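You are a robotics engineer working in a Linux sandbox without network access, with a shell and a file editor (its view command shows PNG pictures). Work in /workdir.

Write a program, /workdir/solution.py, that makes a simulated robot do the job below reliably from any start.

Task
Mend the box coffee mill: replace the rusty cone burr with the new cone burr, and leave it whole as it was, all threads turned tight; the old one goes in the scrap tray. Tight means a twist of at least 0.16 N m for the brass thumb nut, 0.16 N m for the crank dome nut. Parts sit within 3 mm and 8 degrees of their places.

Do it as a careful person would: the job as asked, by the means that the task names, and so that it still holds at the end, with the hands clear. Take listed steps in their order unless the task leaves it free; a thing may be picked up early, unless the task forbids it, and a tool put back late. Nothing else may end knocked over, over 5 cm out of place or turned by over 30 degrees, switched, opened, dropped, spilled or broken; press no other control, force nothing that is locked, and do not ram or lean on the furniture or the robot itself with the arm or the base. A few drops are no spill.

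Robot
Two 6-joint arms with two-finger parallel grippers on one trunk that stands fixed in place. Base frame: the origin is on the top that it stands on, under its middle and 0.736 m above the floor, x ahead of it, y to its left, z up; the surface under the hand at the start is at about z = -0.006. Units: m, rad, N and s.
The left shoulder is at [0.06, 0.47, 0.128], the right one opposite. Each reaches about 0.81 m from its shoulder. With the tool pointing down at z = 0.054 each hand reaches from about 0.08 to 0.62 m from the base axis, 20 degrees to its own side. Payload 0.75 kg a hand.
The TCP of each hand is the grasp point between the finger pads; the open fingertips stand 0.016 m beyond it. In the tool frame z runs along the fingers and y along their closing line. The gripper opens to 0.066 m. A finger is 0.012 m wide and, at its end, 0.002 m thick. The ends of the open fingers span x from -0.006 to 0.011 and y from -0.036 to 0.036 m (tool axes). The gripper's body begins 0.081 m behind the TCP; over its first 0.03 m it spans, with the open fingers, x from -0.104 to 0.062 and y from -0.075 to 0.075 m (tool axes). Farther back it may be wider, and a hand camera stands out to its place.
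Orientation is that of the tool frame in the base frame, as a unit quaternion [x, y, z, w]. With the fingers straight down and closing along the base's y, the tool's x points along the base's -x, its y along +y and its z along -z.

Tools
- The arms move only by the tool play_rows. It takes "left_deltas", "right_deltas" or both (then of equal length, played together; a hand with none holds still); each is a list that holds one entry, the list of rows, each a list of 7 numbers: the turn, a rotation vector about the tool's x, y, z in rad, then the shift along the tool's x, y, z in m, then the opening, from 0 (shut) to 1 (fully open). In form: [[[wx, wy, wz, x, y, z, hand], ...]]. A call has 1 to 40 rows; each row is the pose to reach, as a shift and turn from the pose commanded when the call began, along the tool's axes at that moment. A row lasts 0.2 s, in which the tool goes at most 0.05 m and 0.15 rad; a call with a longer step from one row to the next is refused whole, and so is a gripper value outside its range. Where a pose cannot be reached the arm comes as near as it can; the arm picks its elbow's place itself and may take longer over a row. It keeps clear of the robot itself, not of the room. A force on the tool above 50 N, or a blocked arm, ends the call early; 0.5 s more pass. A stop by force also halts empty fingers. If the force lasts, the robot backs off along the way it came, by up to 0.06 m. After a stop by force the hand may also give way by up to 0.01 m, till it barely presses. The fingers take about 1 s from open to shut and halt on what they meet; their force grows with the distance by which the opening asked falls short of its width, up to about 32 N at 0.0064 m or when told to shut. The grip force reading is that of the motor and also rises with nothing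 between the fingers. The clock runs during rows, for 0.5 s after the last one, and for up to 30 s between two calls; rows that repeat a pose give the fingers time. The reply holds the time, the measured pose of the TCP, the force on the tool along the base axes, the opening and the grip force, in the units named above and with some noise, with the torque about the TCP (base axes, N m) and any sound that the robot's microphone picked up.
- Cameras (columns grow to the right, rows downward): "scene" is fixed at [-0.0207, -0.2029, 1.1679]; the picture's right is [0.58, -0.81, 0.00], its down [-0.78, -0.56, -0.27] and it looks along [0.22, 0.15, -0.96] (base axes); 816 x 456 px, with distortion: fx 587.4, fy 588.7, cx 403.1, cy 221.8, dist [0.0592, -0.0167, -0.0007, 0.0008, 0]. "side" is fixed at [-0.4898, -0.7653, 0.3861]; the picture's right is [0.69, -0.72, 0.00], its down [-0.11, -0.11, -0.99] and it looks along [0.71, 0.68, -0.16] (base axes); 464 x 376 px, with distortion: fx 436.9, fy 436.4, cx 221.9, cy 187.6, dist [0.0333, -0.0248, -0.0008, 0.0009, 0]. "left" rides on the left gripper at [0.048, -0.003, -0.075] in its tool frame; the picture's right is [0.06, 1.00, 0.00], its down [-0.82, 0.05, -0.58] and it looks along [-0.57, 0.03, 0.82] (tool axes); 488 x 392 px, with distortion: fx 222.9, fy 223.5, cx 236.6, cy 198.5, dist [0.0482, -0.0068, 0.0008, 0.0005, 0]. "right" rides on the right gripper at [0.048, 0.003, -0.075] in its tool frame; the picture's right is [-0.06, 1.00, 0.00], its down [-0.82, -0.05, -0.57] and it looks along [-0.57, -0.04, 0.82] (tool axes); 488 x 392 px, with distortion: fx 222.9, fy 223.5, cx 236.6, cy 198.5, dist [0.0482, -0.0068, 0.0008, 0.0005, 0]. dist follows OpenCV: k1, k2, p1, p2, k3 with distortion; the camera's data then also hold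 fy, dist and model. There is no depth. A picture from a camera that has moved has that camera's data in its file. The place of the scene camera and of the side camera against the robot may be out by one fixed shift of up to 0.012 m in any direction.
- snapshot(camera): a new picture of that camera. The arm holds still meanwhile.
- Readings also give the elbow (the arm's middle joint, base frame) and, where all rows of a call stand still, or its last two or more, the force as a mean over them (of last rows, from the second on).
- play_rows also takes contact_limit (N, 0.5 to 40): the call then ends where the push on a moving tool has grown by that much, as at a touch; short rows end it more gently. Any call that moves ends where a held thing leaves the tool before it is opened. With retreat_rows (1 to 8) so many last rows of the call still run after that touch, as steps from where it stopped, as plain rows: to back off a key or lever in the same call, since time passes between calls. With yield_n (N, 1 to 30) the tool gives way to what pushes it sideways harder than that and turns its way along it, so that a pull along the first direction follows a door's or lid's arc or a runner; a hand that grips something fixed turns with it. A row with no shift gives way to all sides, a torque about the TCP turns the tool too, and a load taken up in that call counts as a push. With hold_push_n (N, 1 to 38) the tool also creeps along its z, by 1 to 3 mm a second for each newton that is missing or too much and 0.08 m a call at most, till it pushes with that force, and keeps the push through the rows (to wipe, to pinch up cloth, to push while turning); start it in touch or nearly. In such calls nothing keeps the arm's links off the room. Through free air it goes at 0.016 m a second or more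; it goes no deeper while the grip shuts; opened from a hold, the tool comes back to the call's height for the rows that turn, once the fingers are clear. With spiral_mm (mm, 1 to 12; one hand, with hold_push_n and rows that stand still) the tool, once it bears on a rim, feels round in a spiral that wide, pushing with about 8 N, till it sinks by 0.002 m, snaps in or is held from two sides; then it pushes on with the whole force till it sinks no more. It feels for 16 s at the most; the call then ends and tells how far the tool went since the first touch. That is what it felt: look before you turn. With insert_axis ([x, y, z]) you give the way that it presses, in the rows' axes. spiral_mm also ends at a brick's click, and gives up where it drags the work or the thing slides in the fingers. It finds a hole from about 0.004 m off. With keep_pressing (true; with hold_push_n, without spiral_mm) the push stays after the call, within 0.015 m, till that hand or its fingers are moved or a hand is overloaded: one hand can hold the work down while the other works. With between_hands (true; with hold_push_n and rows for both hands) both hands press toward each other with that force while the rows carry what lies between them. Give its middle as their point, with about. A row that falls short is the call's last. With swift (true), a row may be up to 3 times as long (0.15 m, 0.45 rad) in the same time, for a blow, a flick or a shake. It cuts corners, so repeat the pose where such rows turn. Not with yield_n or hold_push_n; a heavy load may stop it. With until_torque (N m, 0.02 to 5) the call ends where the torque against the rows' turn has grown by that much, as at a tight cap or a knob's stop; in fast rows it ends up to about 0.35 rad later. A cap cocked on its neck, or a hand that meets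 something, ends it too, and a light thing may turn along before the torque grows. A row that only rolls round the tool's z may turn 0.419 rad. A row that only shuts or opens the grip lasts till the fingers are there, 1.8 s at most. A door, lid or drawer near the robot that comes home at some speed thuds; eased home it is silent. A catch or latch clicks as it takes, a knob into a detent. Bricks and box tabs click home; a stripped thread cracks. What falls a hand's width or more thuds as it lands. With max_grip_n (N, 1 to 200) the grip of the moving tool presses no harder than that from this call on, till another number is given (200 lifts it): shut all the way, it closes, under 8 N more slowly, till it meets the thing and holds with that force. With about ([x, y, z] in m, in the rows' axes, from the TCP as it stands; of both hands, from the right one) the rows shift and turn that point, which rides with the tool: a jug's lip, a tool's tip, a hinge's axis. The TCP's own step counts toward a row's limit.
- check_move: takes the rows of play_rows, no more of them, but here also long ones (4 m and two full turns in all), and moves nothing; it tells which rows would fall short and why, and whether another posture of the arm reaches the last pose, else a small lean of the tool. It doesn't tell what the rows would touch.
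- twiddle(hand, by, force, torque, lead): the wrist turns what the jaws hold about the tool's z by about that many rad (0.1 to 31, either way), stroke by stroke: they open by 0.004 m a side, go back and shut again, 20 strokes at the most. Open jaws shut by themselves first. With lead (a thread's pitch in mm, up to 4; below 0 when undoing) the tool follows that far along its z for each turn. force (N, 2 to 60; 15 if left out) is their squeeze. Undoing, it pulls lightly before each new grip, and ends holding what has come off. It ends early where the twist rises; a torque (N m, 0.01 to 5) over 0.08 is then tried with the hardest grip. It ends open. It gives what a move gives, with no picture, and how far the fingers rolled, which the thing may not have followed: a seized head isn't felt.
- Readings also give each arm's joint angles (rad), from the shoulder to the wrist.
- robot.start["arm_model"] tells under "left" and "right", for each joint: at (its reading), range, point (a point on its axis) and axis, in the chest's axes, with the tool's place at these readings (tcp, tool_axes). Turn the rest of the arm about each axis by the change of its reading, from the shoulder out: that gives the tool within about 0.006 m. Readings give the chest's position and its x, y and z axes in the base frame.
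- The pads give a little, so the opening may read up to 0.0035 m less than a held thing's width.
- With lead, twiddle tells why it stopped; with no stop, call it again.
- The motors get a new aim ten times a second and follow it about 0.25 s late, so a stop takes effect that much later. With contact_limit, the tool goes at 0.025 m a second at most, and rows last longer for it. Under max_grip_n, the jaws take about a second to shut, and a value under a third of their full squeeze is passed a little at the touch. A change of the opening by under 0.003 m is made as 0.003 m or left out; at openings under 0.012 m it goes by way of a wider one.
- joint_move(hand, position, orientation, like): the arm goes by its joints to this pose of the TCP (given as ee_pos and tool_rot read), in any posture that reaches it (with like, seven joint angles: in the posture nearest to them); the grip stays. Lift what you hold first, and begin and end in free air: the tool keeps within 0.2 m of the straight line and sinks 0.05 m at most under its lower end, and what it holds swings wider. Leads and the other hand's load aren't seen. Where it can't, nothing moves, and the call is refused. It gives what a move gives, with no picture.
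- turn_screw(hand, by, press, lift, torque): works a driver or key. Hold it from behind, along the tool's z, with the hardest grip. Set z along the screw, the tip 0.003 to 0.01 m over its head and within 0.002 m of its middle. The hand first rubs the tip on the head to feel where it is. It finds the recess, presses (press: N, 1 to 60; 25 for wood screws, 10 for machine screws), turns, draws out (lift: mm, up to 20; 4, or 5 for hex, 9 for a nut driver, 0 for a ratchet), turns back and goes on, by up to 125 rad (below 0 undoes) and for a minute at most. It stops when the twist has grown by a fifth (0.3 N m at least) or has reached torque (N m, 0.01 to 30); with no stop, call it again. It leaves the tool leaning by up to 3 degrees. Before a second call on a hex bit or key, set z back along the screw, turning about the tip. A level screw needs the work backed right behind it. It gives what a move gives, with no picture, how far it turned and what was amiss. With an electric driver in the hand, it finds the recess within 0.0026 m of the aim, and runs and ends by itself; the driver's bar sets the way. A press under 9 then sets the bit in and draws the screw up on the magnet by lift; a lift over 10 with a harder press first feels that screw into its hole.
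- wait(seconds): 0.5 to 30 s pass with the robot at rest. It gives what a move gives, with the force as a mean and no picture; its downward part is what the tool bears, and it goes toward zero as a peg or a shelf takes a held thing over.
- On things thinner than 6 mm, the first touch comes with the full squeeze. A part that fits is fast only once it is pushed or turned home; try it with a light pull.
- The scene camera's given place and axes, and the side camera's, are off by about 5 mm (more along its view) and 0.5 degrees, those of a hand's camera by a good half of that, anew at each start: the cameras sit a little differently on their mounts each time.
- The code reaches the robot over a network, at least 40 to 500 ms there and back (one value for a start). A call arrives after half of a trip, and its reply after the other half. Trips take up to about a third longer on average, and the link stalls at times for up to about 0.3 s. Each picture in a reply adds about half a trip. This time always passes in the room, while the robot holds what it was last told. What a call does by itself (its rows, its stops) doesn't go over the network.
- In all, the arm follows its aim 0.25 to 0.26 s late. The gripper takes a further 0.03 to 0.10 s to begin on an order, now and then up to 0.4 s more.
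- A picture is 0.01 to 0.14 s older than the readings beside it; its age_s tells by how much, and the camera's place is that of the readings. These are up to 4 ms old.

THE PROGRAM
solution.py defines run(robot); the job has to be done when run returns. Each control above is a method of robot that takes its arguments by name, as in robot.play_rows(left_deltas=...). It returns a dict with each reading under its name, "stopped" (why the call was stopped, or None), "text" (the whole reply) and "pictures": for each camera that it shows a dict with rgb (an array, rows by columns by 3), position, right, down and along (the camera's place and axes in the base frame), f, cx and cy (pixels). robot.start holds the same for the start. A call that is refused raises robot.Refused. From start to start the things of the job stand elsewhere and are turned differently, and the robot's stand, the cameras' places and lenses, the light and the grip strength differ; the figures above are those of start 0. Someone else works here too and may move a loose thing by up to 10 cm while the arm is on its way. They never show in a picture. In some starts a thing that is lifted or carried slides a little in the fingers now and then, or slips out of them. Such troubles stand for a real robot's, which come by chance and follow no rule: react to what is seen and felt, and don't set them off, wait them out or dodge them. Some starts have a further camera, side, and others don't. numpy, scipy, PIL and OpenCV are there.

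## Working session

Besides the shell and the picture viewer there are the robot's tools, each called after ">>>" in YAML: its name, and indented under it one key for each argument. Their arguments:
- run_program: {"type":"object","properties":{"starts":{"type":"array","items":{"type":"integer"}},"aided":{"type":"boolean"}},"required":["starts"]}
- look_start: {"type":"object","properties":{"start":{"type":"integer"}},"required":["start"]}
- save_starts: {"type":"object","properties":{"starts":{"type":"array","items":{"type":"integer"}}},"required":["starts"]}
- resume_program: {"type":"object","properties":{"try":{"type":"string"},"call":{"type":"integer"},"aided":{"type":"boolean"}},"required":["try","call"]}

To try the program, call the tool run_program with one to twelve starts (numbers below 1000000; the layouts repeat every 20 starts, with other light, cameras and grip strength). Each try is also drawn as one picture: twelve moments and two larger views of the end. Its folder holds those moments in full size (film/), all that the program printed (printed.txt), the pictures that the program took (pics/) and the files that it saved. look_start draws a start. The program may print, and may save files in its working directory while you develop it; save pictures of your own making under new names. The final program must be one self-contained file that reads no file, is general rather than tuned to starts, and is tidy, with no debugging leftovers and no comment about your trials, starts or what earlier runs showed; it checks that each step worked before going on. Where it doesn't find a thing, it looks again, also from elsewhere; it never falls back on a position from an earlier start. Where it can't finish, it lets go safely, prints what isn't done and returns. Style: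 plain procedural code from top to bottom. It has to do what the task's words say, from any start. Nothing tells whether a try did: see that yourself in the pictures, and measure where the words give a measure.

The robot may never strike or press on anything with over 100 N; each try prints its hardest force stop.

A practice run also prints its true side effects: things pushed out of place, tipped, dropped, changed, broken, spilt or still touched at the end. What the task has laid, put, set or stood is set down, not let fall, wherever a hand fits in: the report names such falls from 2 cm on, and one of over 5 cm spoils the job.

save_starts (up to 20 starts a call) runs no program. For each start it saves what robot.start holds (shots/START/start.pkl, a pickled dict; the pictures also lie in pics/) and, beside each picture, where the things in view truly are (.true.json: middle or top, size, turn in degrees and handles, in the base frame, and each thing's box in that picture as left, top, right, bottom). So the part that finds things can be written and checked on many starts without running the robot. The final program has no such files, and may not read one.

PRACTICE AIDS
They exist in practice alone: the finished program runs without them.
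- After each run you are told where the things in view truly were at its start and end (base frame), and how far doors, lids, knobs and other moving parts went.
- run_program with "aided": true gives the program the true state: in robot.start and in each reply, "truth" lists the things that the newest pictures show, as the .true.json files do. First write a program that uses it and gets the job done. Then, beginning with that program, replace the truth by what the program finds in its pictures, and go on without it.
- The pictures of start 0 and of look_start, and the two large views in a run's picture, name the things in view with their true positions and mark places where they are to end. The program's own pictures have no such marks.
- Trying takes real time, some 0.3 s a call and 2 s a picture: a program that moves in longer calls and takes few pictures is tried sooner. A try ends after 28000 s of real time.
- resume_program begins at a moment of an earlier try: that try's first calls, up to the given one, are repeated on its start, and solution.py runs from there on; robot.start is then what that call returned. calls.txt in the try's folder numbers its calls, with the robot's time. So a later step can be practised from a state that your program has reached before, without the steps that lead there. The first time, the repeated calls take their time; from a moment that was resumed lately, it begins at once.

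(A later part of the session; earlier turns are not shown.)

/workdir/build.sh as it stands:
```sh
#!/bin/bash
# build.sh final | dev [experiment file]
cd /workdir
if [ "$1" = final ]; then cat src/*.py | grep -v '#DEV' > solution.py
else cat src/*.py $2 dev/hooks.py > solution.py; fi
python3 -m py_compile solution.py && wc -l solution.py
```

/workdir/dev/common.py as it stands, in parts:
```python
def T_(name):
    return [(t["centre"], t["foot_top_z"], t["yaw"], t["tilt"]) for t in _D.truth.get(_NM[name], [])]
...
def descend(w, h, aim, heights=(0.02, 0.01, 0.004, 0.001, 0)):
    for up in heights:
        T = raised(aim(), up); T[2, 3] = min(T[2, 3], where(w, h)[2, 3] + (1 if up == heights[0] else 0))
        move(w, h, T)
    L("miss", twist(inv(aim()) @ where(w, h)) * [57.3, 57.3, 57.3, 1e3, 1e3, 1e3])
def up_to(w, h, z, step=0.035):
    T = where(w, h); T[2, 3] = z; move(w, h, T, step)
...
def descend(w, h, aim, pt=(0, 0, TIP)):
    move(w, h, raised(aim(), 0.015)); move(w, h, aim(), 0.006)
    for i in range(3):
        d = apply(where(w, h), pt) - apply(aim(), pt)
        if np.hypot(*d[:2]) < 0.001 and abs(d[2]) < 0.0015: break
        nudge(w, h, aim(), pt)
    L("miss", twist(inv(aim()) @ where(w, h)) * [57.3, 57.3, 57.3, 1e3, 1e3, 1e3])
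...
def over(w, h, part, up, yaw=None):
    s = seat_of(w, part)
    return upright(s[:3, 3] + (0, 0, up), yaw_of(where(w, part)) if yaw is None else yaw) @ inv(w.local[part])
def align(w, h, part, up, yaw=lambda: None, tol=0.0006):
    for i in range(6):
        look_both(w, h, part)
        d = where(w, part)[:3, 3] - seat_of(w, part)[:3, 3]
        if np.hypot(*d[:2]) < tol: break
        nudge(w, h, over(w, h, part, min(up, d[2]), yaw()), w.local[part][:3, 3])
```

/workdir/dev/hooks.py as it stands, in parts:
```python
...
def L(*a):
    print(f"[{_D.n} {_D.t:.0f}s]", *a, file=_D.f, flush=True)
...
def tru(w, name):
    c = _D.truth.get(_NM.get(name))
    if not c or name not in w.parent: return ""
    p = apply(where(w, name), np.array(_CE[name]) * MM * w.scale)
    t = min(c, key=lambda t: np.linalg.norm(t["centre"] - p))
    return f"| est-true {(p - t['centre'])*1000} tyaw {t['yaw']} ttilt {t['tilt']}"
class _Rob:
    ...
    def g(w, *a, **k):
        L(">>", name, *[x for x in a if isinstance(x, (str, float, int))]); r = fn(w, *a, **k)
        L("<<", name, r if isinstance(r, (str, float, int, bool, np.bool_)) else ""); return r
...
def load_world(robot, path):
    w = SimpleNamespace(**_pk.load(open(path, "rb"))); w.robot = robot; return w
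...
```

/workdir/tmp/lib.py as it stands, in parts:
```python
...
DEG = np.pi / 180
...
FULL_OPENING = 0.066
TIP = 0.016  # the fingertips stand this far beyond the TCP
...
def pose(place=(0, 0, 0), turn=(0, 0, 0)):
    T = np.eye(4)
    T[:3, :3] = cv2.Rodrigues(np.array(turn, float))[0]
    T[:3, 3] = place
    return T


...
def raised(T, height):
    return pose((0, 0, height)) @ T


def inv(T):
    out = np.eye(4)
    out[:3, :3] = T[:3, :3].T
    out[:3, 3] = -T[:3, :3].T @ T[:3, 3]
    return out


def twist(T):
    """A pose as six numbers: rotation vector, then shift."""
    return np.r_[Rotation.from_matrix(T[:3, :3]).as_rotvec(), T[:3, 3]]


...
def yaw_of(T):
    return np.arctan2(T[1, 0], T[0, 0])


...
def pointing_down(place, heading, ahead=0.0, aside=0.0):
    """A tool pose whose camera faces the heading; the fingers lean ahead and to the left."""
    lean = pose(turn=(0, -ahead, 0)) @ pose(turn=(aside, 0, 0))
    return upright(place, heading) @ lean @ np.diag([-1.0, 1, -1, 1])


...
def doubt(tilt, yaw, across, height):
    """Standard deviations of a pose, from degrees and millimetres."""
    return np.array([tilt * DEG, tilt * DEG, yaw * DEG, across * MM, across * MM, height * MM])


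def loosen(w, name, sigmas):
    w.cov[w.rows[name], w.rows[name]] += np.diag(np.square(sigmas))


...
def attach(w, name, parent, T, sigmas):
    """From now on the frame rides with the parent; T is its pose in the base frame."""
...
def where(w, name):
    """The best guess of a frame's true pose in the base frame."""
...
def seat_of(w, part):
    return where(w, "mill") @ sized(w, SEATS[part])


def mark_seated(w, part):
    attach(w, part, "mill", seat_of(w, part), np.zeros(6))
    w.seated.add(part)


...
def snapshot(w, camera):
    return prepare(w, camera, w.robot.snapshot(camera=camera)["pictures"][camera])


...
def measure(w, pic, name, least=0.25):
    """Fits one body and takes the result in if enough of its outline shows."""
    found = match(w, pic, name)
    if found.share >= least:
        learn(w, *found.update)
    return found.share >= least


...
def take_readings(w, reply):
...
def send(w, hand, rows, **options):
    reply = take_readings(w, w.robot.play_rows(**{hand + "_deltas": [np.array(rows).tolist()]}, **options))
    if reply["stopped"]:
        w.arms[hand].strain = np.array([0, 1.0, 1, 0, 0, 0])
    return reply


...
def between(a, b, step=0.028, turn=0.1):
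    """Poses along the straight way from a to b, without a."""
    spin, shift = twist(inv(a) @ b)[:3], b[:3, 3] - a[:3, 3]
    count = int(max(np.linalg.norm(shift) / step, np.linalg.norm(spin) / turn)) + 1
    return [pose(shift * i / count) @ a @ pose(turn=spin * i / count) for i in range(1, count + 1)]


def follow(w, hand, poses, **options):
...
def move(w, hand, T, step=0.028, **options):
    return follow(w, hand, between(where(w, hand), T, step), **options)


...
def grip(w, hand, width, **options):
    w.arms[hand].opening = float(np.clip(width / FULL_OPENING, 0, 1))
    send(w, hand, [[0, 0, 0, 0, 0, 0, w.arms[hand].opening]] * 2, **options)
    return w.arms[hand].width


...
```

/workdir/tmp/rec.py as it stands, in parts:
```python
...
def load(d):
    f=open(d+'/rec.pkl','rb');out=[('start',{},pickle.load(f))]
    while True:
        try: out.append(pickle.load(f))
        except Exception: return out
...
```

```bash
cd /workdir; d=$(ls -d runs/* | tail -1); cat $d/log.txt | grep -v "see l mill" | sed 's/  */ /g; s/\[ /[/g; s/ \]/]/g; s/ | est-true / d/; s/ tyaw / ty/; s/ ttilt / tt/' | cut -c1-190 | tail -60
```

```text
[7 766s] . play_rows l 1 [-0.1 0.4 -0.5 4.1 0.8 18.6] p [470. 84.2 45.8] F [1.0, -1.0, 3.4] Tz 0.03 w 0.0465 q6 0.021 
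[8 767s] . play_rows l 3 [-0. -0.2 -0. 1.2 1.9 13.3] p [470.4 83.9 32.] F [0.0, -1.2, 4.0] Tz 0.03 w 0.0465 q6 0.024 
[8 767s] miss [0. -0. -0.3 0.3 -0.8 0.5]
[9 769s] . play_rows l 2 [0. 0. 0. 0. 0. 0.] p [469.7 84.7 29.6] F [0.6, -1.5, 2.8] Tz -0.02 w 0.0222 q6 0.024 
[10 769s] see l new burr OK 0.52 chi 2.2 [-0.5 -1.6 -0. 0.6 -1.2 -1.9] [474. 74.8 -10.6] yaw 7.9 lean [-1.7 0.2] d[1.5 -2.2 -3.5] ty9.0 tt1
[10 769s] [([0.472, 0.077, 0.009], [-0.007, 0.025], 9.0, 1)] 0.0222
[11 771s] . play_rows l 2 [0.3 -2. 0.7 -12. -6.2 -69.3] p [469. 85.5 77.4] F [1.0, -1.3, -7.6] Tz 0.07 w 0.0222 q6 0.024 
[12 773s] . play_rows l 8 [0.4 -0.3 1.6 78.2 -5.8 -187.] p [394.7 157.5 255.9] F [1.1, -1.6, -5.9] Tz 0.0 w 0.0222 q6 0.002 
[13 775s] . play_rows l 7 [7.6 5.2 37.3 14. -180.2 20.8] p [263.3 32.5 257.4] F [-7.1, 11.5, -7.8] Tz 0.04 w 0.0222 q6 -0.283 
[14 775s] see l new burr OK 0.60 chi 0.6 [0.4 0.1 -0. -0. 0.2 -0.2] [266.7 21.5 215.5] yaw -30.3 lean [-0.1 -0.3] d[2.6 0.5 -2.5] ty-30.0 tt2
[14 775s] rel [0.3 -0. -38.3 -3. 0.6 125.] [([0.264, 0.021, 0.234], [0.217, 0.25], -30.0, 2)] [([0.267, 0.02, 0.09], [-0.007, 0.187], -82.0, 0)]
[15 778s] . play_rows l 5 [-0.2 -1.4 -0.9 4.9 6. 15.5] p [268.6 31.4 232.9] F [8.5, -15.4, 4.9] Tz -0.03 w 0.0222 q6 -0.29 
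[16 778s] see l new burr OK 0.58 chi 0.8 [0.5 0.1 0. -0.3 0.2 0.2] [271.6 21.2 191.3] yaw -29.9 lean [-0.2 -0.8] d[2.5 1. -2.7] ty-29.0 tt2
[16 778s] rel [0.8 -0.1 -37.9 1.9 -0.4 100.8] [([0.269, 0.02, 0.21], [0.193, 0.226], -29.0, 2)] [([0.267, 0.02, 0.09], [-0.007, 0.187], -82.0, 0)]
[17 780s] . play_rows l 1 [0.7 0.8 -0.2 -0.1 -2. 4.4] p [267.3 31.8 232.4] F [1.0, -0.9, -2.2] Tz 0.04 w 0.0222 q6 -0.29 
[18 780s] see l new burr OK 0.55 chi 0.3 [0.1 0.2 0. -0.1 0.1 -0.1] [269.3 22.2 190.5] yaw -30.0 lean [0.4 -1.1] d[2.4 0.9 -2.5] ty-30.0 tt2
[18 780s] rel [1. 0.6 -37.9 -0.2 0.7 100.] [([0.267, 0.021, 0.209], [0.192, 0.226], -30.0, 2)] [([0.267, 0.02, 0.09], [-0.007, 0.187], -82.0, 0)]
[19 781s] . play_rows l 1 [-0.3 -0.5 0. -1.6 1.1 -0.] p [266.9 31.8 232.4] F [0.6, 0.1, -1.6] Tz -0.02 w 0.0222 q6 -0.286 
[20 781s] see l new burr OK 0.57 chi 0.1 [0. -0. -0. 0. -0. -0.] [269.5 22. 190.4] yaw -29.7 lean [0.4 -1.] d[2.6 0.7 -2.5] ty-29.0 tt2
[20 781s] rel [1. 0.6 -37.7 -0.1 0.5 99.9] [([0.267, 0.021, 0.209], [0.192, 0.226], -29.0, 2)] [([0.267, 0.02, 0.09], [-0.007, 0.187], -82.0, 0)]
[21 783s] . play_rows l 4 [-0.2 -1.5 0.2 3.3 0.5 10.6] p [267.2 32.5 216.9] F [8.0, -14.0, 3.8] Tz -0.02 w 0.0222 q6 -0.3 
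[22 783s] see l new burr OK 0.62 chi 0.3 [-0.2 -0.2 0. 0.1 -0.1 -0.1] [269.7 22. 174.8] yaw -30.0 lean [-0.1 0.5] d[2.7 1.2 -2.2] ty-30.0 tt1
[22 783s] rel [-0.5 -0.2 -37.9 0.2 0.7 84.3] [([0.267, 0.021, 0.193], [0.177, 0.21], -30.0, 1)] [([0.267, 0.02, 0.09], [-0.007, 0.187], -82.0, 0)]
[23 785s] . play_rows l 3 [0.1 2. -0.4 0.8 2.4 21.7] p [267.5 32.1 209.8] F [0.9, -0.4, 3.8] Tz -0.03 w 0.0222 q6 -0.3 
[24 785s] see l new burr OK 0.62 chi 0.1 [-0. -0.1 -0. 0. -0. 0.] [270.4 21.9 167.9] yaw -30.0 lean [-0.2 0.3] d[2.4 1. -2.] ty-30.0 tt1
[24 785s] rel [-0.3 -0.3 -37.8 1. 0.3 77.5] [([0.268, 0.021, 0.186], [0.17, 0.203], -30.0, 1)] [([0.267, 0.02, 0.09], [-0.007, 0.187], -82.0, 0)]
[25 787s] . play_rows l 4 [0.3 0.3 -0.1 1.3 0.1 12.3] p [268.2 30.6 202.9] F [-2.8, 5.0, 5.4] Tz 0.02 w 0.0222 q6 -0.3 
[26 787s] see l new burr OK 0.60 chi 0.1 [-0. -0. 0. 0. 0. 0.] [270.8 20.1 161.2] yaw -29.8 lean [-0.3 0.8] d[1.7 0.3 -2.7] ty-29.0 tt1
[26 787s] rel [-0.7 -0.4 -37.7 1.5 -1.4 70.7] [([0.269, 0.02, 0.18], [0.163, 0.196], -29.0, 1)] [([0.267, 0.02, 0.09], [-0.007, 0.187], -82.0, 0)]
[27 789s] . play_rows l 4 [0.1 0.9 0. 3.5 0.3 15.4] p [268.3 30.6 202.7] F [2.0, 0.2, 27.5] Tz 0.05 w 0.0222 q6 -0.298 
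[28 789s] see l new burr OK 0.61 chi 0.5 [0.5 0.3 -0. -0.1 0.1 -0.1] [271.4 19.5 161.3] yaw -29.6 lean [-0.9 1.4] d[2.1 0.9 -2.7] ty-29.0 tt1
[28 789s] rel [-1.2 -1.1 -37.4 2.1 -1.9 70.8] [([0.269, 0.019, 0.18], [0.164, 0.196], -29.0, 1)] [([0.267, 0.02, 0.09], [-0.007, 0.187], -82.0, 0)]
[29 791s] . play_rows l 2 [2.8 1.9 9.8 5. 1.1 14.3] p [267.9 30.7 203.] F [-5.0, 12.7, 25.0] Tz 0.11 w 0.0222 q6 -0.485 
[30 791s] see l new burr OK 0.58 chi 0.4 [-0. 0.4 -0. -0.1 0. -0.] [270.6 19.6 161.3] yaw -39.8 lean [-0.4 1.9] d[1.5 0.1 -2.7] ty-39.0 tt1
[30 791s] rel [-1.7 -0.9 -47.7 1.2 -1.8 70.8] [([0.269, 0.02, 0.18], [0.164, 0.196], -39.0, 1)] [([0.267, 0.02, 0.09], [-0.007, 0.187], -82.0, 0)]
[31 793s] . play_rows l 2 [1.9 1.4 10. 0.2 1.6 11.] p [267.6 30.4 203.6] F [-9.3, 17.9, 32.1] Tz 0.24 w 0.0222 q6 -0.653 
[32 793s] see l new burr OK 0.58 chi 0.6 [-0. 0.4 -0. -0.2 0.1 0.2] [269.8 19.6 161.5] yaw -48.7 lean [-0.5 1.4] d[1.7 1. -2.5] ty-48.0 tt0
[32 793s] rel [-1.2 -1. -56.6 0.5 -1.8 71.] [([0.268, 0.019, 0.18], [0.164, 0.196], -48.0, 0)] [([0.267, 0.02, 0.09], [-0.007, 0.187], -82.0, 0)]
[33 795s] . play_rows l 2 [2.8 1.4 10.9 3.7 1.3 14.8] p [266.6 29. 203.8] F [-13.4, 24.0, 36.4] Tz 0.08 w 0.0222 q6 -0.873 
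[34 795s] see l new burr OK 0.57 chi 0.4 [0.1 0.1 -0. -0.2 0.1 0.2] [268.4 18.4 161.8] yaw -60.8 lean [-1. 2.] d[1.1 1. -2.2] ty-60.0 tt1
[34 795s] rel [-1.4 -1.9 -68.7 -0.9 -2.8 71.3] [([0.267, 0.018, 0.18], [0.164, 0.196], -60.0, 1)] [([0.267, 0.02, 0.09], [-0.007, 0.187], -82.0, 0)]
[35 796s] . play_rows l 2 [3.3 1.5 8.6 5.4 2. 14.7] p [264.9 30.8 204.2] F [0.2, 1.5, 2.8] Tz -0.06 w 0.0222 q6 -1.021 !{'stopped': 'stopped in row 2 (left hand): the force on the tool passe
[36 796s] see l new burr OK 0.55 chi 0.7 [0.1 0.5 0. -0.3 0.1 0.2] [267.2 19.2 161.9] yaw -69.1 lean [-1.1 1.8] d[1.9 0.7 -2.1] ty-69.0 tt1
[36 796s] rel [-1.1 -2. -77. -2.1 -1.8 71.4] [([0.265, 0.019, 0.18], [0.163, 0.196], -69.0, 1)] [([0.267, 0.02, 0.09], [-0.007, 0.187], -82.0, 0)]
[37 798s] . play_rows l 2 [3.4 0.6 10.5 4.1 4.8 10.6] p [265.8 28.5 204.7] F [-6.4, 10.0, 6.5] Tz 0.06 w 0.0222 q6 -1.208 
[38 798s] see l new burr OK 0.56 chi 0.4 [-0.1 0.3 0. -0.1 0.1 0.1] [266.9 18.7 161.8] yaw -80.1 lean [-0.7 1.4] d[1.7 1.1 -2.1] ty-80.0 tt1
[38 798s] rel [-0.8 -1.6 -88. -2.6 -2.3 71.3] [([0.265, 0.018, 0.18], [0.163, 0.196], -80.0, 1)] [([0.267, 0.02, 0.09], [-0.007, 0.187], -82.0, 0)]
[39 800s] . play_rows l 2 [3.3 0.5 9.4 6.9 2.1 14.5] p [265.4 28.9 204.9] F [-10.7, 14.5, 17.5] Tz 0.23 w 0.0222 q6 -1.377 
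[40 800s] see l new burr OK 0.57 chi 0.6 [0.4 0.3 -0. -0.1 0.2 0.] [266. 19.4 161.9] yaw -89.7 lean [-0.8 1.4] d[1.7 0.8 -2.1] ty-89.0 tt2
[40 800s] rel [-0.6 -1.7 -97.6 -3.3 -1.5 71.3] [([0.264, 0.019, 0.18], [0.163, 0.196], -89.0, 2)] [([0.267, 0.02, 0.09], [-0.007, 0.187], -82.0, 0)]
[41 802s] . play_rows l 2 [3.5 0.2 9.7 7.7 2.5 14.4] p [265.9 30. 204.9] F [-13.8, 20.0, 25.6] Tz 0.17 w 0.0222 q6 -1.569 
[42 802s] see l new burr OK 0.56 chi 0.4 [0.2 -0. -0. 0.1 -0. -0.1] [266.2 20.7 161.6] yaw -100.6 lean [-0.9 1.8] d[1. 1.2 -2.4] ty-100.0 tt2
[42 802s] rel [-0.7 -2.2 -108.5 -2.8 -0.4 71.1] [([0.265, 0.02, 0.18], [0.163, 0.196], -100.0, 2)] [([0.267, 0.02, 0.09], [-0.007, 0.187], -82.0, 0)]
[43 804s] . play_rows l 2 [3.8 0.3 8.8 7.6 2.4 14.6] p [267.2 30.2 205.] F [-18.2, 26.7, 35.8] Tz 0.27 w 0.0222 q6 -1.717 
[44 804s] see l new burr OK 0.55 chi 0.7 [0.3 -0.3 0. 0.3 -0. -0.2] [266.9 20.6 161.3] yaw -109.4 lean [-0.9 2.2] d[0.7 0.3 -2.7] ty-109.0 tt2
[44 804s] rel [-0.9 -2.7 -117.3 -2.1 -0.4 70.8] [([0.266, 0.021, 0.18], [0.163, 0.196], -109.0, 2)] [([0.267, 0.02, 0.09], [-0.007, 0.187], -82.0, 0)]
[45 805s] . play_rows l 2 [4.5 -0.1 10.1 4.5 2.1 15.] p [268.7 29.6 205.6] F [8.0, -11.5, 9.2] Tz -0.06 w 0.0222 q6 -1.744 !{'stopped': 'stopped in row 2 (left hand): the force on the tool p
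[46 805s] see l new burr OK 0.55 chi 0.3 [-0. -0.1 0. 0.1 -0.1 -0.1] [268.1 20.1 161.5] yaw -110.8 lean [-0.5 2.1] d[0.9 0.7 -2.5] ty-110.0 tt2
[46 805s] rel [-1.1 -2.4 -118.7 -1.3 -1.3 71.] [([0.267, 0.02, 0.18], [0.163, 0.196], -110.0, 2)] [([0.267, 0.02, 0.09], [-0.007, 0.187], -82.0, 0)]
[46 805s] real 66.14391946792603 cpu 2.3654028800000004
```

```bash
cd /workdir; cat > tmp/ll.sh <<'E'
#!/bin/bash
# ll.sh drop-pattern width [dir]
d=${3:-$(ls -d /workdir/runs/* | tail -1)}
grep -v "${1:-@@@}" $d/log.txt | sed 's/  */ /g; s/\[ /[/g; s/ \]/]/g; s/ | est-true / d/; s/ tyaw / ty/; s/ ttilt / tt/; s/play_rows //; s/, /,/g' | cut -c1-${2:-170}
E
chmod +x tmp/ll.sh
cat >> dev/common.py <<'E'
def down_axis(w, h):
    return (-where(w, h)[2, :3]).tolist()
def TT(part):
    m = T_("mill")[0]
    return [f"true {np.array(p[0][:2])*1000 - np.array(m[0][:2])*1000} z {(p[1][0]-m[1][0])*1000:.0f} yaw {(p[2]-m[2]+180)%360-180} tilt {p[3]}" for p in T_(part)], m[0], m[2], m[3]
def look_both(w, h, part):
    loosen(w, part, doubt(1, 0.5, 0.5, 0.5)); loosen(w, "mill", doubt(0, 0.5, 0.7, 0)); pic = snapshot(w, h); measure(w, pic, "mill"); measure(w, pic, part)
    L("rel", twist(inv(seat_of(w, part)) @ where(w, part)) * [57.3, 57.3, 57.3, 1e3, 1e3, 1e3], *TT(part))
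E
cat dev/common.py - > dev/e8.py <<'E'
def run(robot):
    w = load_world(robot, "/workdir/runs/014_start4/st/0020.pkl"); h = "left"
    take_readings(w, robot.start); part = "new burr"
    for yaw in (-30 * DEG, -82 * DEG):
        move(w, h, over(w, h, part, 0.088, yaw)); 
        move(w, h, over(w, h, part, 0.075, yaw), 0.004); align(w, h, part, 0.075)
        r = send(w, h, [[0] * 7] * 3, hold_push_n=5, spiral_mm=3, insert_axis=down_axis(w, h)); L(r["text"][-600:].replace("\n", " ; ")); look_both(w, h, part)
        if T_(part)[0][1][0] < 0.158: break
    for k in range(4):
        yaw += 5 * DEG; d = where(w, part)[:3, 3] - seat_of(w, part)[:3, 3]
        move(w, h, over(w, h, part, d[2], yaw)); look_both(w, h, part)
E
./build.sh dev dev/e8.py
```

```text
866 solution.py
```

>>> resume_program:
  try: "runs/014_start4"
  call: 469
  aided: true

```text
start 4: the program ran to its end; ended at 850 s after 35 calls; force stops 0; side effects: cm burr is still touched; picture: runs/015_start4/film.png
truly, at the start (base frame, m): new cone burr middle [0.472, 0.077, 0.009], turned 8.0 degrees; ring burr middle [0.272, 0.018, 0.103], turned -81.0 degrees; bean hopper middle [0.272, 0.018, 0.122], turned -36.0 degrees; mill crank middle [0.226, 0.011, 0.184], turned -171.0 degrees; brass thumb nut middle [0.21, 0.064, 0.127], turned 110.0 degrees; brass thumb nut middle [0.335, -0.028, 0.127], turned -135.0 degrees; crank dome nut middle [0.272, 0.018, 0.186], turned -81.0 degrees; rusty cone burr middle [0.272, 0.018, 0.108], turned -81.0 degrees; scrap top [0.24, 0.332, -0.004], turned -42.0 degrees; box coffee mill middle [0.272, 0.018, 0.09], turned -81.0 degrees; scrap tray middle [0.24, 0.332, 0.006], turned -42.0 degrees; box mill drawer middle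 [0.257, 0.016, 0.022], slid to 0.0 (shut 0.0, open 0.077); burr card middle [0.305, -0.26, -0.005], turned -81.0 degrees; water flask middle [0.014, 0.12, 0.031], turned -90.0 degrees
truly, at the end (base frame, m): new cone burr middle [0.262, 0.017, 0.108], turned -62.0 degrees; ring burr middle [0.291, 0.498, 0.004], turned -8.0 degrees; bean hopper middle [0.443, 0.451, 0.026], turned 26.0 degrees; mill crank middle [0.204, 0.178, 0.013], turned -171.0 degrees; brass thumb nut middle [0.356, 0.331, 0.0], turned -16.0 degrees; brass thumb nut middle [0.437, 0.311, 0.0], turned 174.0 degrees; crank dome nut middle [0.377, 0.251, 0.002], turned -153.0 degrees; scrap top [0.24, 0.332, -0.004], turned -42.0 degrees; box coffee mill middle [0.262, 0.017, 0.09], turned -67.0 degrees; box mill drawer middle [0.248, 0.011, 0.022], slid to 0.0 (shut 0.0, open 0.077); burr card middle [0.305, -0.26, -0.005], turned -81.0 degrees; water flask middle [0.014, 0.12, 0.031], turned -90.0 degrees; scrap tray middle [0.24, 0.332, 0.006], turned -42.0 degrees; coffee mill leaflet middle [0.594, -0.202, 0.119], turned -85.0 degrees
truly, parts that move: box mill drawer slides from 0 (shut) to 77 (open) mm: 0 at the start, 0 to 0 on the way, 0 at the end
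```

```bash
cd /workdir; tmp/ll.sh "see " 330
```

```text
[1 782s] . l 1 [-0.2 -1.7 0.3 3.3 0.3 7.4] p [267.7 31.6 221.4] F [6.7,-13.7,3.3] Tz -0.05 w 0.0222 q6 -0.298 
[2 784s] . l 4 [0.2 1. -0.4 2.8 1.2 18.9] p [266.4 32.3 205.3] F [3.1,-6.8,0.0] Tz 0.01 w 0.0222 q6 -0.298 
[3 784s] rel [-0.1 -0. -37.8 -0.3 0.8 72.6] ['true [0. 1.] z 172 yaw 53.0 tilt 1'] [0.267,0.02,0.09] -82.0 0
[4 786s] . l 1 [-0.2 -0.4 0. -2. 0.9 -0.8] p [266.3 32.3 205.3] F [-1.9,3.0,-5.1] Tz 0.03 w 0.0222 q6 -0.298 
[5 786s] rel [-0.3 0. -37.8 -0.4 0.7 72.7] ['true [0. 1.] z 172 yaw 53.0 tilt 1'] [0.267,0.02,0.09] -82.0 0
[6 787s] . l 1 [-0.1 -0.2 0. -0.6 0.3 -0.] p [267.3 30.4 205.5] F [1.8,-5.0,0.2] Tz 0.0 w 0.0222 q6 -0.3 
[7 787s] rel [-0.8 -0.5 -37.8 0.5 -1.5 73.] ['true [1. -1.] z 173 yaw 52.0 tilt 1'] [0.267,0.02,0.09] -82.0 0
[8 789s] . l 1 [0.2 0.7 -0.1 2.6 -0.8 -0.] p [266.6 31.7 205.4] F [1.0,-3.4,-2.5] Tz 0.01 w 0.0222 q6 -0.3 
[9 789s] rel [-0.4 -0.2 -37.9 -0.2 0.4 72.7] ['true [0. 1.] z 172 yaw 52.0 tilt 1'] [0.267,0.02,0.09] -82.0 0
[10 807s] . l 3 [0. 0. 0. 0. 0. 0.] {'hold_push_n': 5,'spiral_mm': 3,'insert_axis': [0.1639243929155735,0.02646362019987566,0.986117878457326]} p [268.3 32.6 202.6] F [-1.3,-1.2,11.4] Tz 0.03 w 0.022 q6 -0.323 !{'the left tool went since the first touch': [0.0016,0.0011,-0.0001]}
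[10 807s] 941] ; right_ee_pos: [0.2463,-0.1987,0.2594] ; right_tool_rot: [-0.534,0.81,0.136,0.202] ; right_ft_force: [2.8,6.1,3.0] ; right_mean force: [3.6,5.8,2.24] ; right_ft_torque: [0.13,-0.21,-0.06] ; right_gripper_width: 0.066 ; right_gripper_force: 0.1 ; right_joint angles: [0.887,-0.401,0.0,1.944,0.15,1.129,-0.311] ; rig
[11 807s] rel [-2.2 -1.5 -38.4 2.1 -0.8 70.8] ['true [2. 1.] z 170 yaw 52.0 tilt 1'] [0.267,0.02,0.09] -82.0 0
[12 810s] . l 9 [10.4 3.7 51.1 -6.4 0.2 -14.5] p [271.7 32.1 205.7] F [-6.8,11.2,-4.6] Tz 0.08 w 0.022 q6 -1.225 
[13 811s] . l 2 [-2.8 -1.1 0.8 -6.7 -5.6 -10.7] p [271.7 31.3 206.2] F [9.4,-16.1,3.9] Tz -0.01 w 0.022 q6 -1.229 
[14 811s] rel [0.5 1. -89.8 2.8 1. 72.1] ['true [3. 1.] z 171 yaw 1.0 tilt 2'] [0.267,0.02,0.09] -82.0 0
[15 813s] . l 1 [-0.9 -0.2 -0.1 -2.1 -1.4 0.8] p [268.3 29. 206.2] F [9.3,-15.4,3.2] Tz -0.1 w 0.022 q6 -1.227 
[16 813s] rel [0.2 -0. -90. -0.7 -1.6 72.5] ['true [0. -1.] z 172 yaw 1.0 tilt 1'] [0.267,0.02,0.09] -82.0 0
[17 814s] . l 1 [0.8 0.8 -0.3 3.7 0.9 3.9] p [268.3 30.6 204.1] F [1.1,-3.2,-3.3] Tz 0.02 w 0.022 q6 -1.227 
[18 814s] rel [0.7 0.4 -90. -0.1 0.6 70.3] ['true [0. 1.] z 169 yaw 0.0 tilt 2'] [0.267,0.02,0.09] -82.0 0
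[19 816s] . l 1 [-0.4 -0.4 0.1 -1.2 1.3 -0.] p [269.3 30.2 204.1] F [7.6,-12.6,2.9] Tz -0.02 w 0.022 q6 -1.227 
[20 816s] rel [0.6 0.4 -89.8 0.7 -0. 70.4] ['true [1. 0.] z 169 yaw 1.0 tilt 2'] [0.267,0.02,0.09] -82.0 0
[21 818s] . l 1 [0.3 -0.2 -0. -0.5 -1.1 -0.] p [268.3 30.7 204.3] F [2.7,-3.7,-1.7] Tz 0.06 w 0.022 q6 -1.227 
[22 818s] rel [0.5 0.6 -89.9 -0.5 0.5 70.5] ['true [0. 1.] z 169 yaw 1.0 tilt 2'] [0.267,0.02,0.09] -82.0 0
[23 819s] . l 1 [-0.4 0.1 0. 0.3 1.4 -0.] p [268.3 30.7 204.3] F [1.4,-0.9,-2.7] Tz 0.06 w 0.022 q6 -1.227 
[24 819s] rel [0.4 0.6 -89.9 -0.5 0.5 70.4] ['true [0. 1.] z 169 yaw 1.0 tilt 2'] [0.267,0.02,0.09] -82.0 0
[25 821s] . l 1 [-0.2 0. 0. 0.1 0.6 -0.] p [269.1 30.3 204.] F [4.4,-9.2,2.0] Tz -0.06 w 0.022 q6 -1.227 
[26 843s] . l 3 [0. 0. 0. 0. 0. 0.] {'hold_push_n': 5,'spiral_mm': 3,'insert_axis': [0.1537938544604877,0.016825543023452957,0.9879596911980536]} p [267.5 29.4 133.2] F [-4.3,8.1,-3.5] Tz 0.05 w 0.022 q6 -1.274 !{'the left tool went since the first touch': [-0.0001,0.0005,0.0]}
[26 843s] 0.312,0.373] ; right_ee_pos: [0.2463,-0.1987,0.2594] ; right_tool_rot: [-0.534,0.81,0.136,0.202] ; right_ft_force: [3.2,5.7,2.4] ; right_mean force: [3.5,5.66,2.17] ; right_ft_torque: [0.15,-0.16,-0.07] ; right_gripper_width: 0.066 ; right_gripper_force: 0.1 ; right_joint angles: [0.887,-0.401,0.0,1.944,0.15,1.129,-0.3
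[27 843s] rel [0. -1.3 -90.3 -0.5 -0.3 -0.8] ['true [0. 0.] z 99 yaw 0.0 tilt 1'] [0.267,0.02,0.09] -82.0 0
[28 844s] . l 1 [0.9 -0.2 -5.9 1.4 1.3 3.] p [267.9 29. 133.] F [-4.3,10.3,1.0] Tz -0.16 w 0.022 q6 -1.21 
[29 844s] rel [-0.7 -0.4 -86.4 -0.5 -0.8 -1.3] ['true [0. 0.] z 99 yaw 4.0 tilt 0'] [0.267,0.02,0.09] -82.0 0
[30 846s] . l 2 [-1.6 0.4 -6.1 -1.2 -3.1 -7.] p [265.6 27.6 132.5] F [6.1,-8.3,1.5] Tz -0.46 w 0.0222 q6 -1.119 
[31 846s] rel [-0.8 -0.7 -85.1 -0.7 -0.9 -1.4] ['true [0. 0.] z 99 yaw 5.0 tilt 0'] [0.265,0.018,0.09] -79.0 0
[32 848s] . l 2 [-0.2 0.6 -7.4 1.4 0.1 1.5] p [262.3 25.4 132.7] F [5.6,-11.1,2.9] Tz -0.58 w 0.0222 q6 -0.993 
[33 848s] rel [-0.6 -0.8 -79.4 -0.8 -0.8 -1.4] ['true [0. 0.] z 99 yaw 5.0 tilt 0'] [0.262,0.016,0.09] -72.0 0
[34 850s] . l 2 [0.3 0.7 -6.1 1.2 2.1 3.1] p [262.3 26.2 132.8] F [-1.9,-0.3,-0.4] Tz -0.37 w 0.0222 q6 -0.881 
[35 850s] rel [-0.6 -0.5 -73.5 -0.4 -0.5 -1.2] ['true [0. 0.] z 99 yaw 5.0 tilt 0'] [0.262,0.017,0.09] -67.0 0
[35 850s] real 107.32075834274292 cpu 2.126259547
```

```bash
cd /workdir; python3 - <<'E'
import sys,cv2,numpy as np; sys.path.insert(0,'tmp'); import rec
A=rec.load('runs/014_start4'); B=rec.load('runs/015_start4')
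ims=[]
for R,n,x,y,w in ((A,4,195,20,80),(A,6,185,50,100),(A,10,175,80,130),(A,14,175,80,130),(B,9,175,80,130),(B,27,175,80,130)):
    im=rec.pic(R,n)[1]['rgb'][y:y+w,x:x+w,::-1].astype(float); lo,hi=np.percentile(im,[8,99.5]); im=np.clip((im-lo)/(hi-lo),0,1)*255
    ims.append(cv2.resize(im.astype(np.uint8),(390,390),interpolation=cv2.INTER_CUBIC))
cv2.imwrite('tmp/m.jpg',np.vstack([np.hstack(ims[:3]),np.hstack(ims[3:])]))
E
```

```text
(no output)
```

View /workdir/tmp/m.jpg

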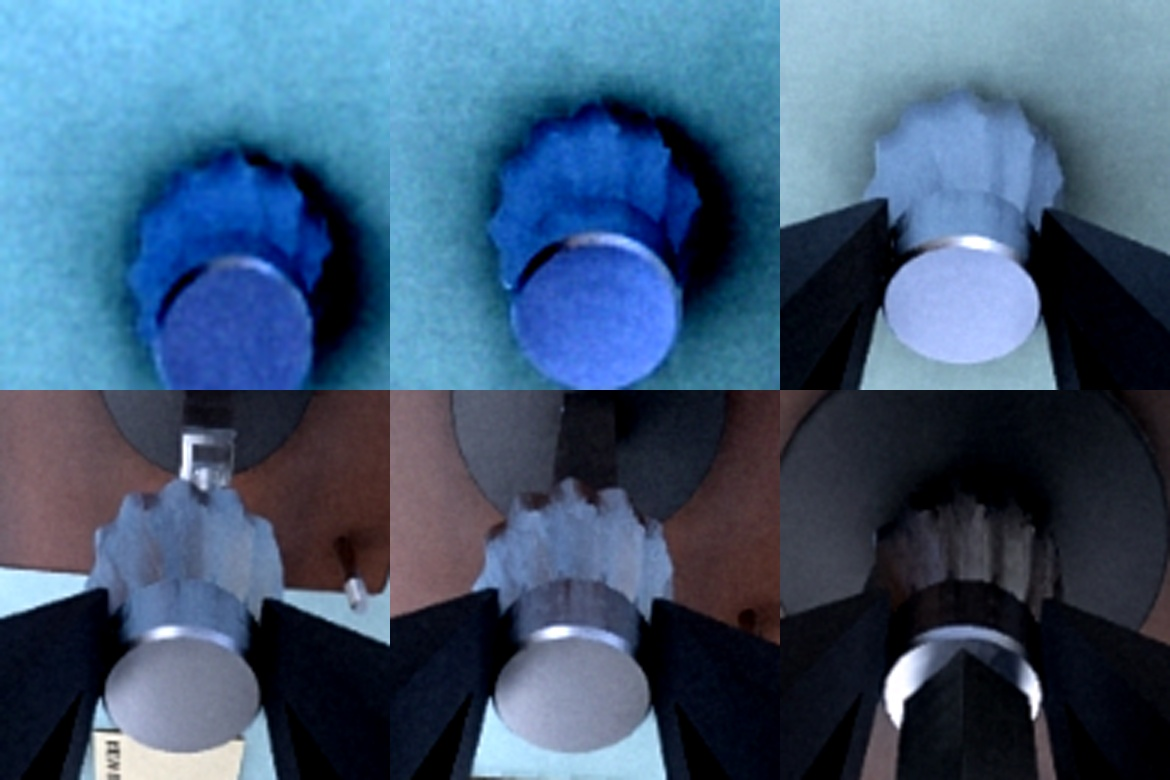

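```bash
cd /workdir; cat dev/common.py - > dev/e9.py <<'E'
def run(robot):
    w = load_world(robot, "/workdir/runs/014_start4/st/0020.pkl"); h = "left"
    take_readings(w, robot.start); part = "new burr"
    for start, step in ((38, -10), (-33, 10), (25, -15), (-37, 15), (28, -8)):
        yaw = yaw_of(where(w, "mill")) - np.pi / 2 + start * DEG; L("TRIAL", start, step)
        move(w, h, over(w, h, part, 0.092), 0.01); move(w, h, over(w, h, part, 0.092, yaw))
        move(w, h, over(w, h, part, 0.075, yaw), 0.004); align(w, h, part, 0.075, tol=0.001)
        for k in range(6):
            yaw += step * DEG; d = where(w, part)[:3, 3] - seat_of(w, part)[:3, 3]
            if d[2] < 0.067: break
            follow(w, h, between(where(w, h), over(w, h, part, d[2], yaw), turn=0.04), hold_push_n=3, insert_axis=down_axis(w, h)); look_both(w, h, part)
E
./build.sh dev dev/e9.py
```

```text
866 solution.py
```

>>> resume_program:
  try: "runs/014_start4"
  call: 469
  aided: true

```text
start 4: the program ran to its end; ended at 856 s after 62 calls; force stops 0; side effects: cm burr is still touched; picture: runs/016_start4/film.png
truly, at the start (base frame, m): new cone burr middle [0.472, 0.077, 0.009], turned 8.0 degrees; ring burr middle [0.272, 0.018, 0.103], turned -81.0 degrees; bean hopper middle [0.272, 0.018, 0.122], turned -36.0 degrees; mill crank middle [0.226, 0.011, 0.184], turned -171.0 degrees; brass thumb nut middle [0.21, 0.064, 0.127], turned 110.0 degrees; brass thumb nut middle [0.335, -0.028, 0.127], turned -135.0 degrees; crank dome nut middle [0.272, 0.018, 0.186], turned -81.0 degrees; rusty cone burr middle [0.272, 0.018, 0.108], turned -81.0 degrees; scrap top [0.24, 0.332, -0.004], turned -42.0 degrees; box coffee mill middle [0.272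, 0.018, 0.09], turned -81.0 degrees; scrap tray middle [0.24, 0.332, 0.006], turned -42.0 degrees; box mill drawer middle [0.257, 0.016, 0.022], slid to 0.0 (shut 0.0, open 0.077); burr card middle [0.305, -0.26, -0.005], turned -81.0 degrees; water flask middle [0.014, 0.12, 0.031], turned -90.0 degrees
truly, at the end (base frame, m): new cone burr middle [0.266, 0.025, 0.17], turned -76.0 degrees; ring burr middle [0.291, 0.498, 0.004], turned -8.0 degrees; bean hopper middle [0.443, 0.451, 0.026], turned 26.0 degrees; mill crank middle [0.204, 0.178, 0.013], turned -171.0 degrees; brass thumb nut middle [0.356, 0.331, 0.0], turned -16.0 degrees; brass thumb nut middle [0.437, 0.311, 0.0], turned 174.0 degrees; crank dome nut middle [0.377, 0.251, 0.002], turned -153.0 degrees; rusty cone burr middle [0.33, 0.178, 0.009], turned -62.0 degrees; scrap top [0.24, 0.332, -0.004], turned -42.0 degrees; box coffee mill middle [0.266, 0.025, 0.09], turned -78.0 degrees; box mill drawer middle [0.251, 0.022, 0.022], slid to 0.0 (shut 0.0, open 0.077); burr card middle [0.305, -0.26, -0.005], turned -81.0 degrees; water flask middle [0.014, 0.12, 0.031], turned -90.0 degrees; scrap tray middle [0.24, 0.332, 0.006], turned -42.0 degrees; coffee mill leaflet middle [0.594, -0.202, 0.119], turned -85.0 degrees
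truly, parts that move: box mill drawer slides from 0 (shut) to 77 (open) mm: 0 at the start, 0 to 0 on the way, 0 at the end
```

```bash
cd /workdir; tmp/ll.sh "see " 400 | sed "s/{'hold_push.*\]} p/HP p/" | grep "rel\|TRIAL\|HP\|REF\|rror" | sed 's/. l [0-9]* \[[^]]*\] HP p \[[^]]*\]/   HP/' | cut -c1-130
```

```text
[0 781s] TRIAL 38 -10
[4 786s] rel [-0.4 -0.1 -52.3 2.1 -0.6 76.7] ['true [2. 0.] z 176 yaw 38.0 tilt 1'] [0.267,0.02,0.09] -82.0 0
[6 788s] rel [-0.7 0.4 -52.3 -0.5 -0.9 74.] ['true [0. 0.] z 174 yaw 38.0 tilt 1'] [0.267,0.02,0.09] -82.0 0
[8 789s] rel [-0.2 0.6 -52.4 0.1 1.5 74.4] ['true [0. 2.] z 174 yaw 38.0 tilt 2'] [0.267,0.02,0.09] -82.0 0
[10 790s] rel [-0.6 0.3 -52.3 0.6 -0.5 74.5] ['true [1. 0.] z 174 yaw 38.0 tilt 1'] [0.267,0.02,0.09] -82.0 0
[11 793s]    HP F [0.7,-1.5,4.3] Tz 0.03 w 0.0222 q6 -0.738 
[12 793s] rel [-0.7 -0.6 -62.1 -1. -1.9 71.] ['true [0. -1.] z 171 yaw 28.0 tilt 0'] [0.267,0.02,0.09] -82.0 0
[13 795s]    HP F [-5.1,8.6,7.3] Tz 0.12 w 0.0222 q6 -0.918 
[14 795s] rel [-0.9 -0.6 -72. -1.8 -0.6 71.2] ['true [-1. 0.] z 171 yaw 18.0 tilt 0'] [0.267,0.02,0.09] -82.0 0
[15 798s]    HP F [-6.1,8.1,7.3] Tz 0.06 w 0.0222 q6 -1.087 
[16 798s] rel [-0.1 0.4 -82.1 -2.1 0.1 71.1] ['true [-1. 0.] z 170 yaw 8.0 tilt 1'] [0.267,0.02,0.09] -82.0 0
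[17 800s]    HP F [-4.2,4.3,-3.1] Tz 0.07 w 0.0222 q6 -1.269 
[18 800s] rel [0.8 1.4 -92.4 -0.8 0. 57.6] ['true [0. 0.] z 157 yaw -2.0 tilt 2'] [0.267,0.02,0.09] -82.0 0
[18 800s] TRIAL -33 10
[22 806s] rel [-0.4 -0.7 -123.3 0.1 -0.7 73.2] ['true [1. 0.] z 173 yaw -33.0 tilt 1'] [0.267,0.02,0.09] -82.0 0
[23 808s]    HP F [7.6,-12.4,6.3] Tz -0.03 w 0.0222 q6 -1.623 
[24 808s] rel [-0.3 -1. -113. -0.1 -0.4 71.] ['true [1. 1.] z 171 yaw -23.0 tilt 1'] [0.267,0.02,0.09] -82.0 0
[25 810s]    HP F [5.6,-10.7,2.8] Tz -0.01 w 0.0222 q6 -1.452 
[26 810s] rel [-0.2 0.2 -103. -0.9 -0.3 70.6] ['true [0. 0.] z 170 yaw -13.0 tilt 1'] [0.267,0.02,0.09] -82.0 0
[27 813s]    HP F [9.1,-16.7,2.9] Tz -0.03 w 0.022 q6 -1.283 
[28 813s] rel [0.6 0.6 -93. -0.4 -0.5 63.4] ['true [0. 0.] z 162 yaw -3.0 tilt 2'] [0.267,0.02,0.09] -82.0 0
[28 813s] TRIAL 25 -15
[32 818s] rel [0.5 0.1 -65. 0.3 0.9 75.] ['true [0. 2.] z 174 yaw 26.0 tilt 2'] [0.267,0.02,0.09] -82.0 0
[33 821s]    HP F [-1.1,2.4,3.4] Tz 0.03 w 0.022 q6 -1.061 
[34 821s] rel [-0.8 -0.7 -80. -0.4 -0.8 69.3] ['true [0. 0.] z 169 yaw 11.0 tilt 0'] [0.267,0.02,0.09] -82.0 0
[35 824s]    HP F [-2.0,3.7,-0.4] Tz 0.28 w 0.022 q6 -1.302 
[36 824s] rel [-0.1 0.5 -93.8 -0.8 -0.4 51.3] ['true [0. 0.] z 151 yaw -3.0 tilt 1'] [0.267,0.02,0.09] -82.0 0
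[36 824s] TRIAL -37 15
[40 830s] rel [-0.7 -0.2 -126.7 -1. -1.3 74.2] ['true [0. -1.] z 174 yaw -37.0 tilt 1'] [0.267,0.021,0.09] -82.0 0
[42 832s] rel [-0.5 0.3 -126.7 -0.3 0.9 74.2] ['true [0. 1.] z 174 yaw -37.0 tilt 1'] [0.267,0.021,0.09] -82.0 0
[43 834s]    HP F [8.6,-13.8,7.2] Tz -0.04 w 0.022 q6 -1.602 
[44 834s] rel [-0.2 -1.2 -111.5 -0.2 -1.6 70.8] ['true [0. -1.] z 170 yaw -21.0 tilt 1'] [0.267,0.021,0.09] -82.0 0
[45 837s]    HP F [9.4,-15.9,5.1] Tz -0.06 w 0.022 q6 -1.351 
[46 837s] rel [0.1 0. -96.6 -0.7 -0.9 68.2] ['true [0. 0.] z 168 yaw -7.0 tilt 1'] [0.267,0.021,0.09] -82.0 0
[47 840s]    HP F [8.3,-14.1,5.8] Tz -0.44 w 0.022 q6 -1.145 
[48 840s] rel [-0.3 -0.6 -85.9 -0.6 -0.7 59.8] ['true [0. 0.] z 159 yaw 5.0 tilt 1'] [0.266,0.022,0.09] -81.0 0
[48 840s] TRIAL 28 -8
[52 845s] rel [0.3 0.2 -64.7 -0.8 -1.4 75.1] ['true [0. -2.] z 174 yaw 25.0 tilt 2'] [0.266,0.025,0.09] -78.0 0
[54 847s] rel [1.3 0.3 -64.8 1.2 1. 71.3] ['true [1. 1.] z 170 yaw 25.0 tilt 2'] [0.266,0.025,0.09] -78.0 0
[56 848s] rel [0.8 0.7 -64.9 -0.8 0.3 71.5] ['true [-1. 0.] z 171 yaw 25.0 tilt 2'] [0.266,0.025,0.09] -78.0 0
[57 851s]    HP F [7.8,-11.9,6.1] Tz -0.04 w 0.022 q6 -0.86 
[58 851s] rel [-0.7 -0.8 -72.4 -0.9 -0.8 71.1] ['true [-1. 0.] z 171 yaw 18.0 tilt 0'] [0.266,0.025,0.09] -78.0 0
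[59 853s]    HP F [-4.8,9.0,0.3] Tz 0.07 w 0.022 q6 -1.007 
[60 853s] rel [0.1 -0.1 -80.9 0.6 0.9 71.3] ['true [0. 1.] z 171 yaw 9.0 tilt 1'] [0.266,0.025,0.09] -78.0 0
[61 855s]    HP F [-4.4,6.7,-3.3] Tz 0.07 w 0.022 q6 -1.147 
[62 855s] rel [-0.1 0.6 -88.6 -0.9 -0.3 60.8] ['true [0. 0.] z 160 yaw 2.0 tilt 1'] [0.266,0.025,0.09] -78.0 0
```

```bash
cd /workdir; tail -1 runs/016_start4/calls.txt; cat >> dev/common.py <<'E'
def off(w, part): return where(w, part)[:3, 3] - seat_of(w, part)[:3, 3]
def pick(w, h, part, g, op):
    w.arms[h].opening = op / FULL_OPENING; loosen(w, part, doubt(0, 2, 3, 0))
    up_to(w, h, 0.25); T = g(); T[2, 3] = 0.25; move(w, h, T)
    move(w, h, raised(g(), 0.09)); measure(w, snapshot(w, h), part); move(w, h, raised(g(), 0.035)); measure(w, snapshot(w, h), part)
    descend(w, h, g); grip(w, h, 0); attach(w, part, h, where(w, part), doubt(2, 2, 1.5, 1)); measure(w, snapshot(w, h), part); L(T_(part), w.arms[h].width)
def let_go(w, h, part, op):
    grip(w, h, op); mark_seated(w, part); move(w, h, raised(where(w, h), 0.03), 0.01); loosen(w, "mill", doubt(0, 1, 1, 0)); measure(w, snapshot(w, h), "mill"); L("END", TT(part))
E
cat dev/common.py - > dev/e10.py <<'E'
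def run(robot):
    w = load_world(robot, "/workdir/runs/016_start4/st/0062.pkl"); h = "left"
    take_readings(w, robot.start); part = "new burr"; s = w.scale; look_both(w, h, part)
    myaw = lambda: yaw_of(where(w, "mill"))
    for up in (0.03, -0.001):
        move(w, h, over(w, h, part, up, myaw() - np.pi / 2), 0.005); look_both(w, h, part)
    let_go(w, h, part, 0.04)
    part = "ring burr"; rad = 0.1
    pick(w, h, part, lambda: pointing_down(where(w, part)[:3, 3] + (0, 0, 0.009), rad, 10 * DEG) @ pose((-0.002, 0, -TIP)), 0.066)
    up_to(w, h, 0.24); yaw = yaw_of(where(w, part)) - 1.2
    move(w, h, over(w, h, part, 0.115, yaw)); look_both(w, h, part)
    for up in (0.095, 0.04, 0.02, -0.001):
        move(w, h, over(w, h, part, up, yaw), 0.006); look_both(w, h, part)
        if up == 0.02: align(w, h, part, up, tol=0.001)
    let_go(w, h, part, 0.066)
    part = "hopper"
    pick(w, h, part, lambda: where(w, "hopper") @ pointing_down((-0.0337 * s, 0, 0.0525 * s), -np.pi / 2, 0, 13 * DEG) @ pose((-0.003, 0, -TIP)), 0.02)
    up_to(w, h, 0.27); hy = lambda: myaw() - np.pi / 4
    move(w, h, over(w, h, part, 0.115, hy())); look_both(w, h, part)
    for up in (0.075, 0.048):
        move(w, h, over(w, h, part, up, hy()), 0.006); look_both(w, h, part)
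    align(w, h, part, 0.048, hy, tol=0.0008)
    for up in (0.038, 0.03, 0.015, -0.001):
        move(w, h, over(w, h, part, up, hy()), 0.004); look_both(w, h, part)
        if off(w, part)[2] > up + 0.005: break
E
./build.sh dev dev/e10.py
```

```text
531 855.2 s snapshot
888 solution.py
```

>>> resume_program:
  try: "runs/016_start4"
  call: 531
  aided: true

```text
start 4: the program ran to its end; ended at 941 s after 63 calls; force stops 0; side effects: cm hopper is still touched; picture: runs/017_start4/film.png
truly, at the start (base frame, m): new cone burr middle [0.472, 0.077, 0.009], turned 8.0 degrees; ring burr middle [0.272, 0.018, 0.103], turned -81.0 degrees; bean hopper middle [0.272, 0.018, 0.122], turned -36.0 degrees; mill crank middle [0.226, 0.011, 0.184], turned -171.0 degrees; brass thumb nut middle [0.21, 0.064, 0.127], turned 110.0 degrees; brass thumb nut middle [0.335, -0.028, 0.127], turned -135.0 degrees; crank dome nut middle [0.272, 0.018, 0.186], turned -81.0 degrees; rusty cone burr middle [0.272, 0.018, 0.108], turned -81.0 degrees; scrap top [0.24, 0.332, -0.004], turned -42.0 degrees; box coffee mill middle [0.272, 0.018, 0.09], turned -81.0 degrees; scrap tray middle [0.24, 0.332, 0.006], turned -42.0 degrees; box mill drawer middle [0.257, 0.016, 0.022], slid to 0.0 (shut 0.0, open 0.077); burr card middle [0.305, -0.26, -0.005], turned -81.0 degrees; water flask middle [0.014, 0.12, 0.031], turned -90.0 degrees
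truly, at the end (base frame, m): new cone burr middle [0.266, 0.025, 0.108], turned -77.0 degrees; ring burr middle [0.266, 0.023, 0.103], turned -77.0 degrees; bean hopper middle [0.266, 0.024, 0.122], turned -33.0 degrees; mill crank middle [0.204, 0.178, 0.013], turned -171.0 degrees; brass thumb nut middle [0.356, 0.331, 0.0], turned -16.0 degrees; brass thumb nut middle [0.437, 0.311, 0.0], turned 174.0 degrees; crank dome nut middle [0.377, 0.251, 0.002], turned -153.0 degrees; rusty cone burr middle [0.33, 0.178, 0.009], turned -62.0 degrees; box coffee mill middle [0.266, 0.025, 0.09], turned -78.0 degrees; box mill drawer middle [0.251, 0.022, 0.022], slid to 0.0 (shut 0.0, open 0.077); water flask middle [0.014, 0.12, 0.031], turned -90.0 degrees; burr card middle [0.305, -0.26, -0.005], turned -81.0 degrees; scrap tray middle [0.24, 0.332, 0.006], turned -42.0 degrees; coffee mill leaflet middle [0.594, -0.202, 0.119], turned -85.0 degrees
truly, parts that move: box mill drawer slides from 0 (shut) to 77 (open) mm: 0 at the start, 0 to 0 on the way, 0 at the end
```

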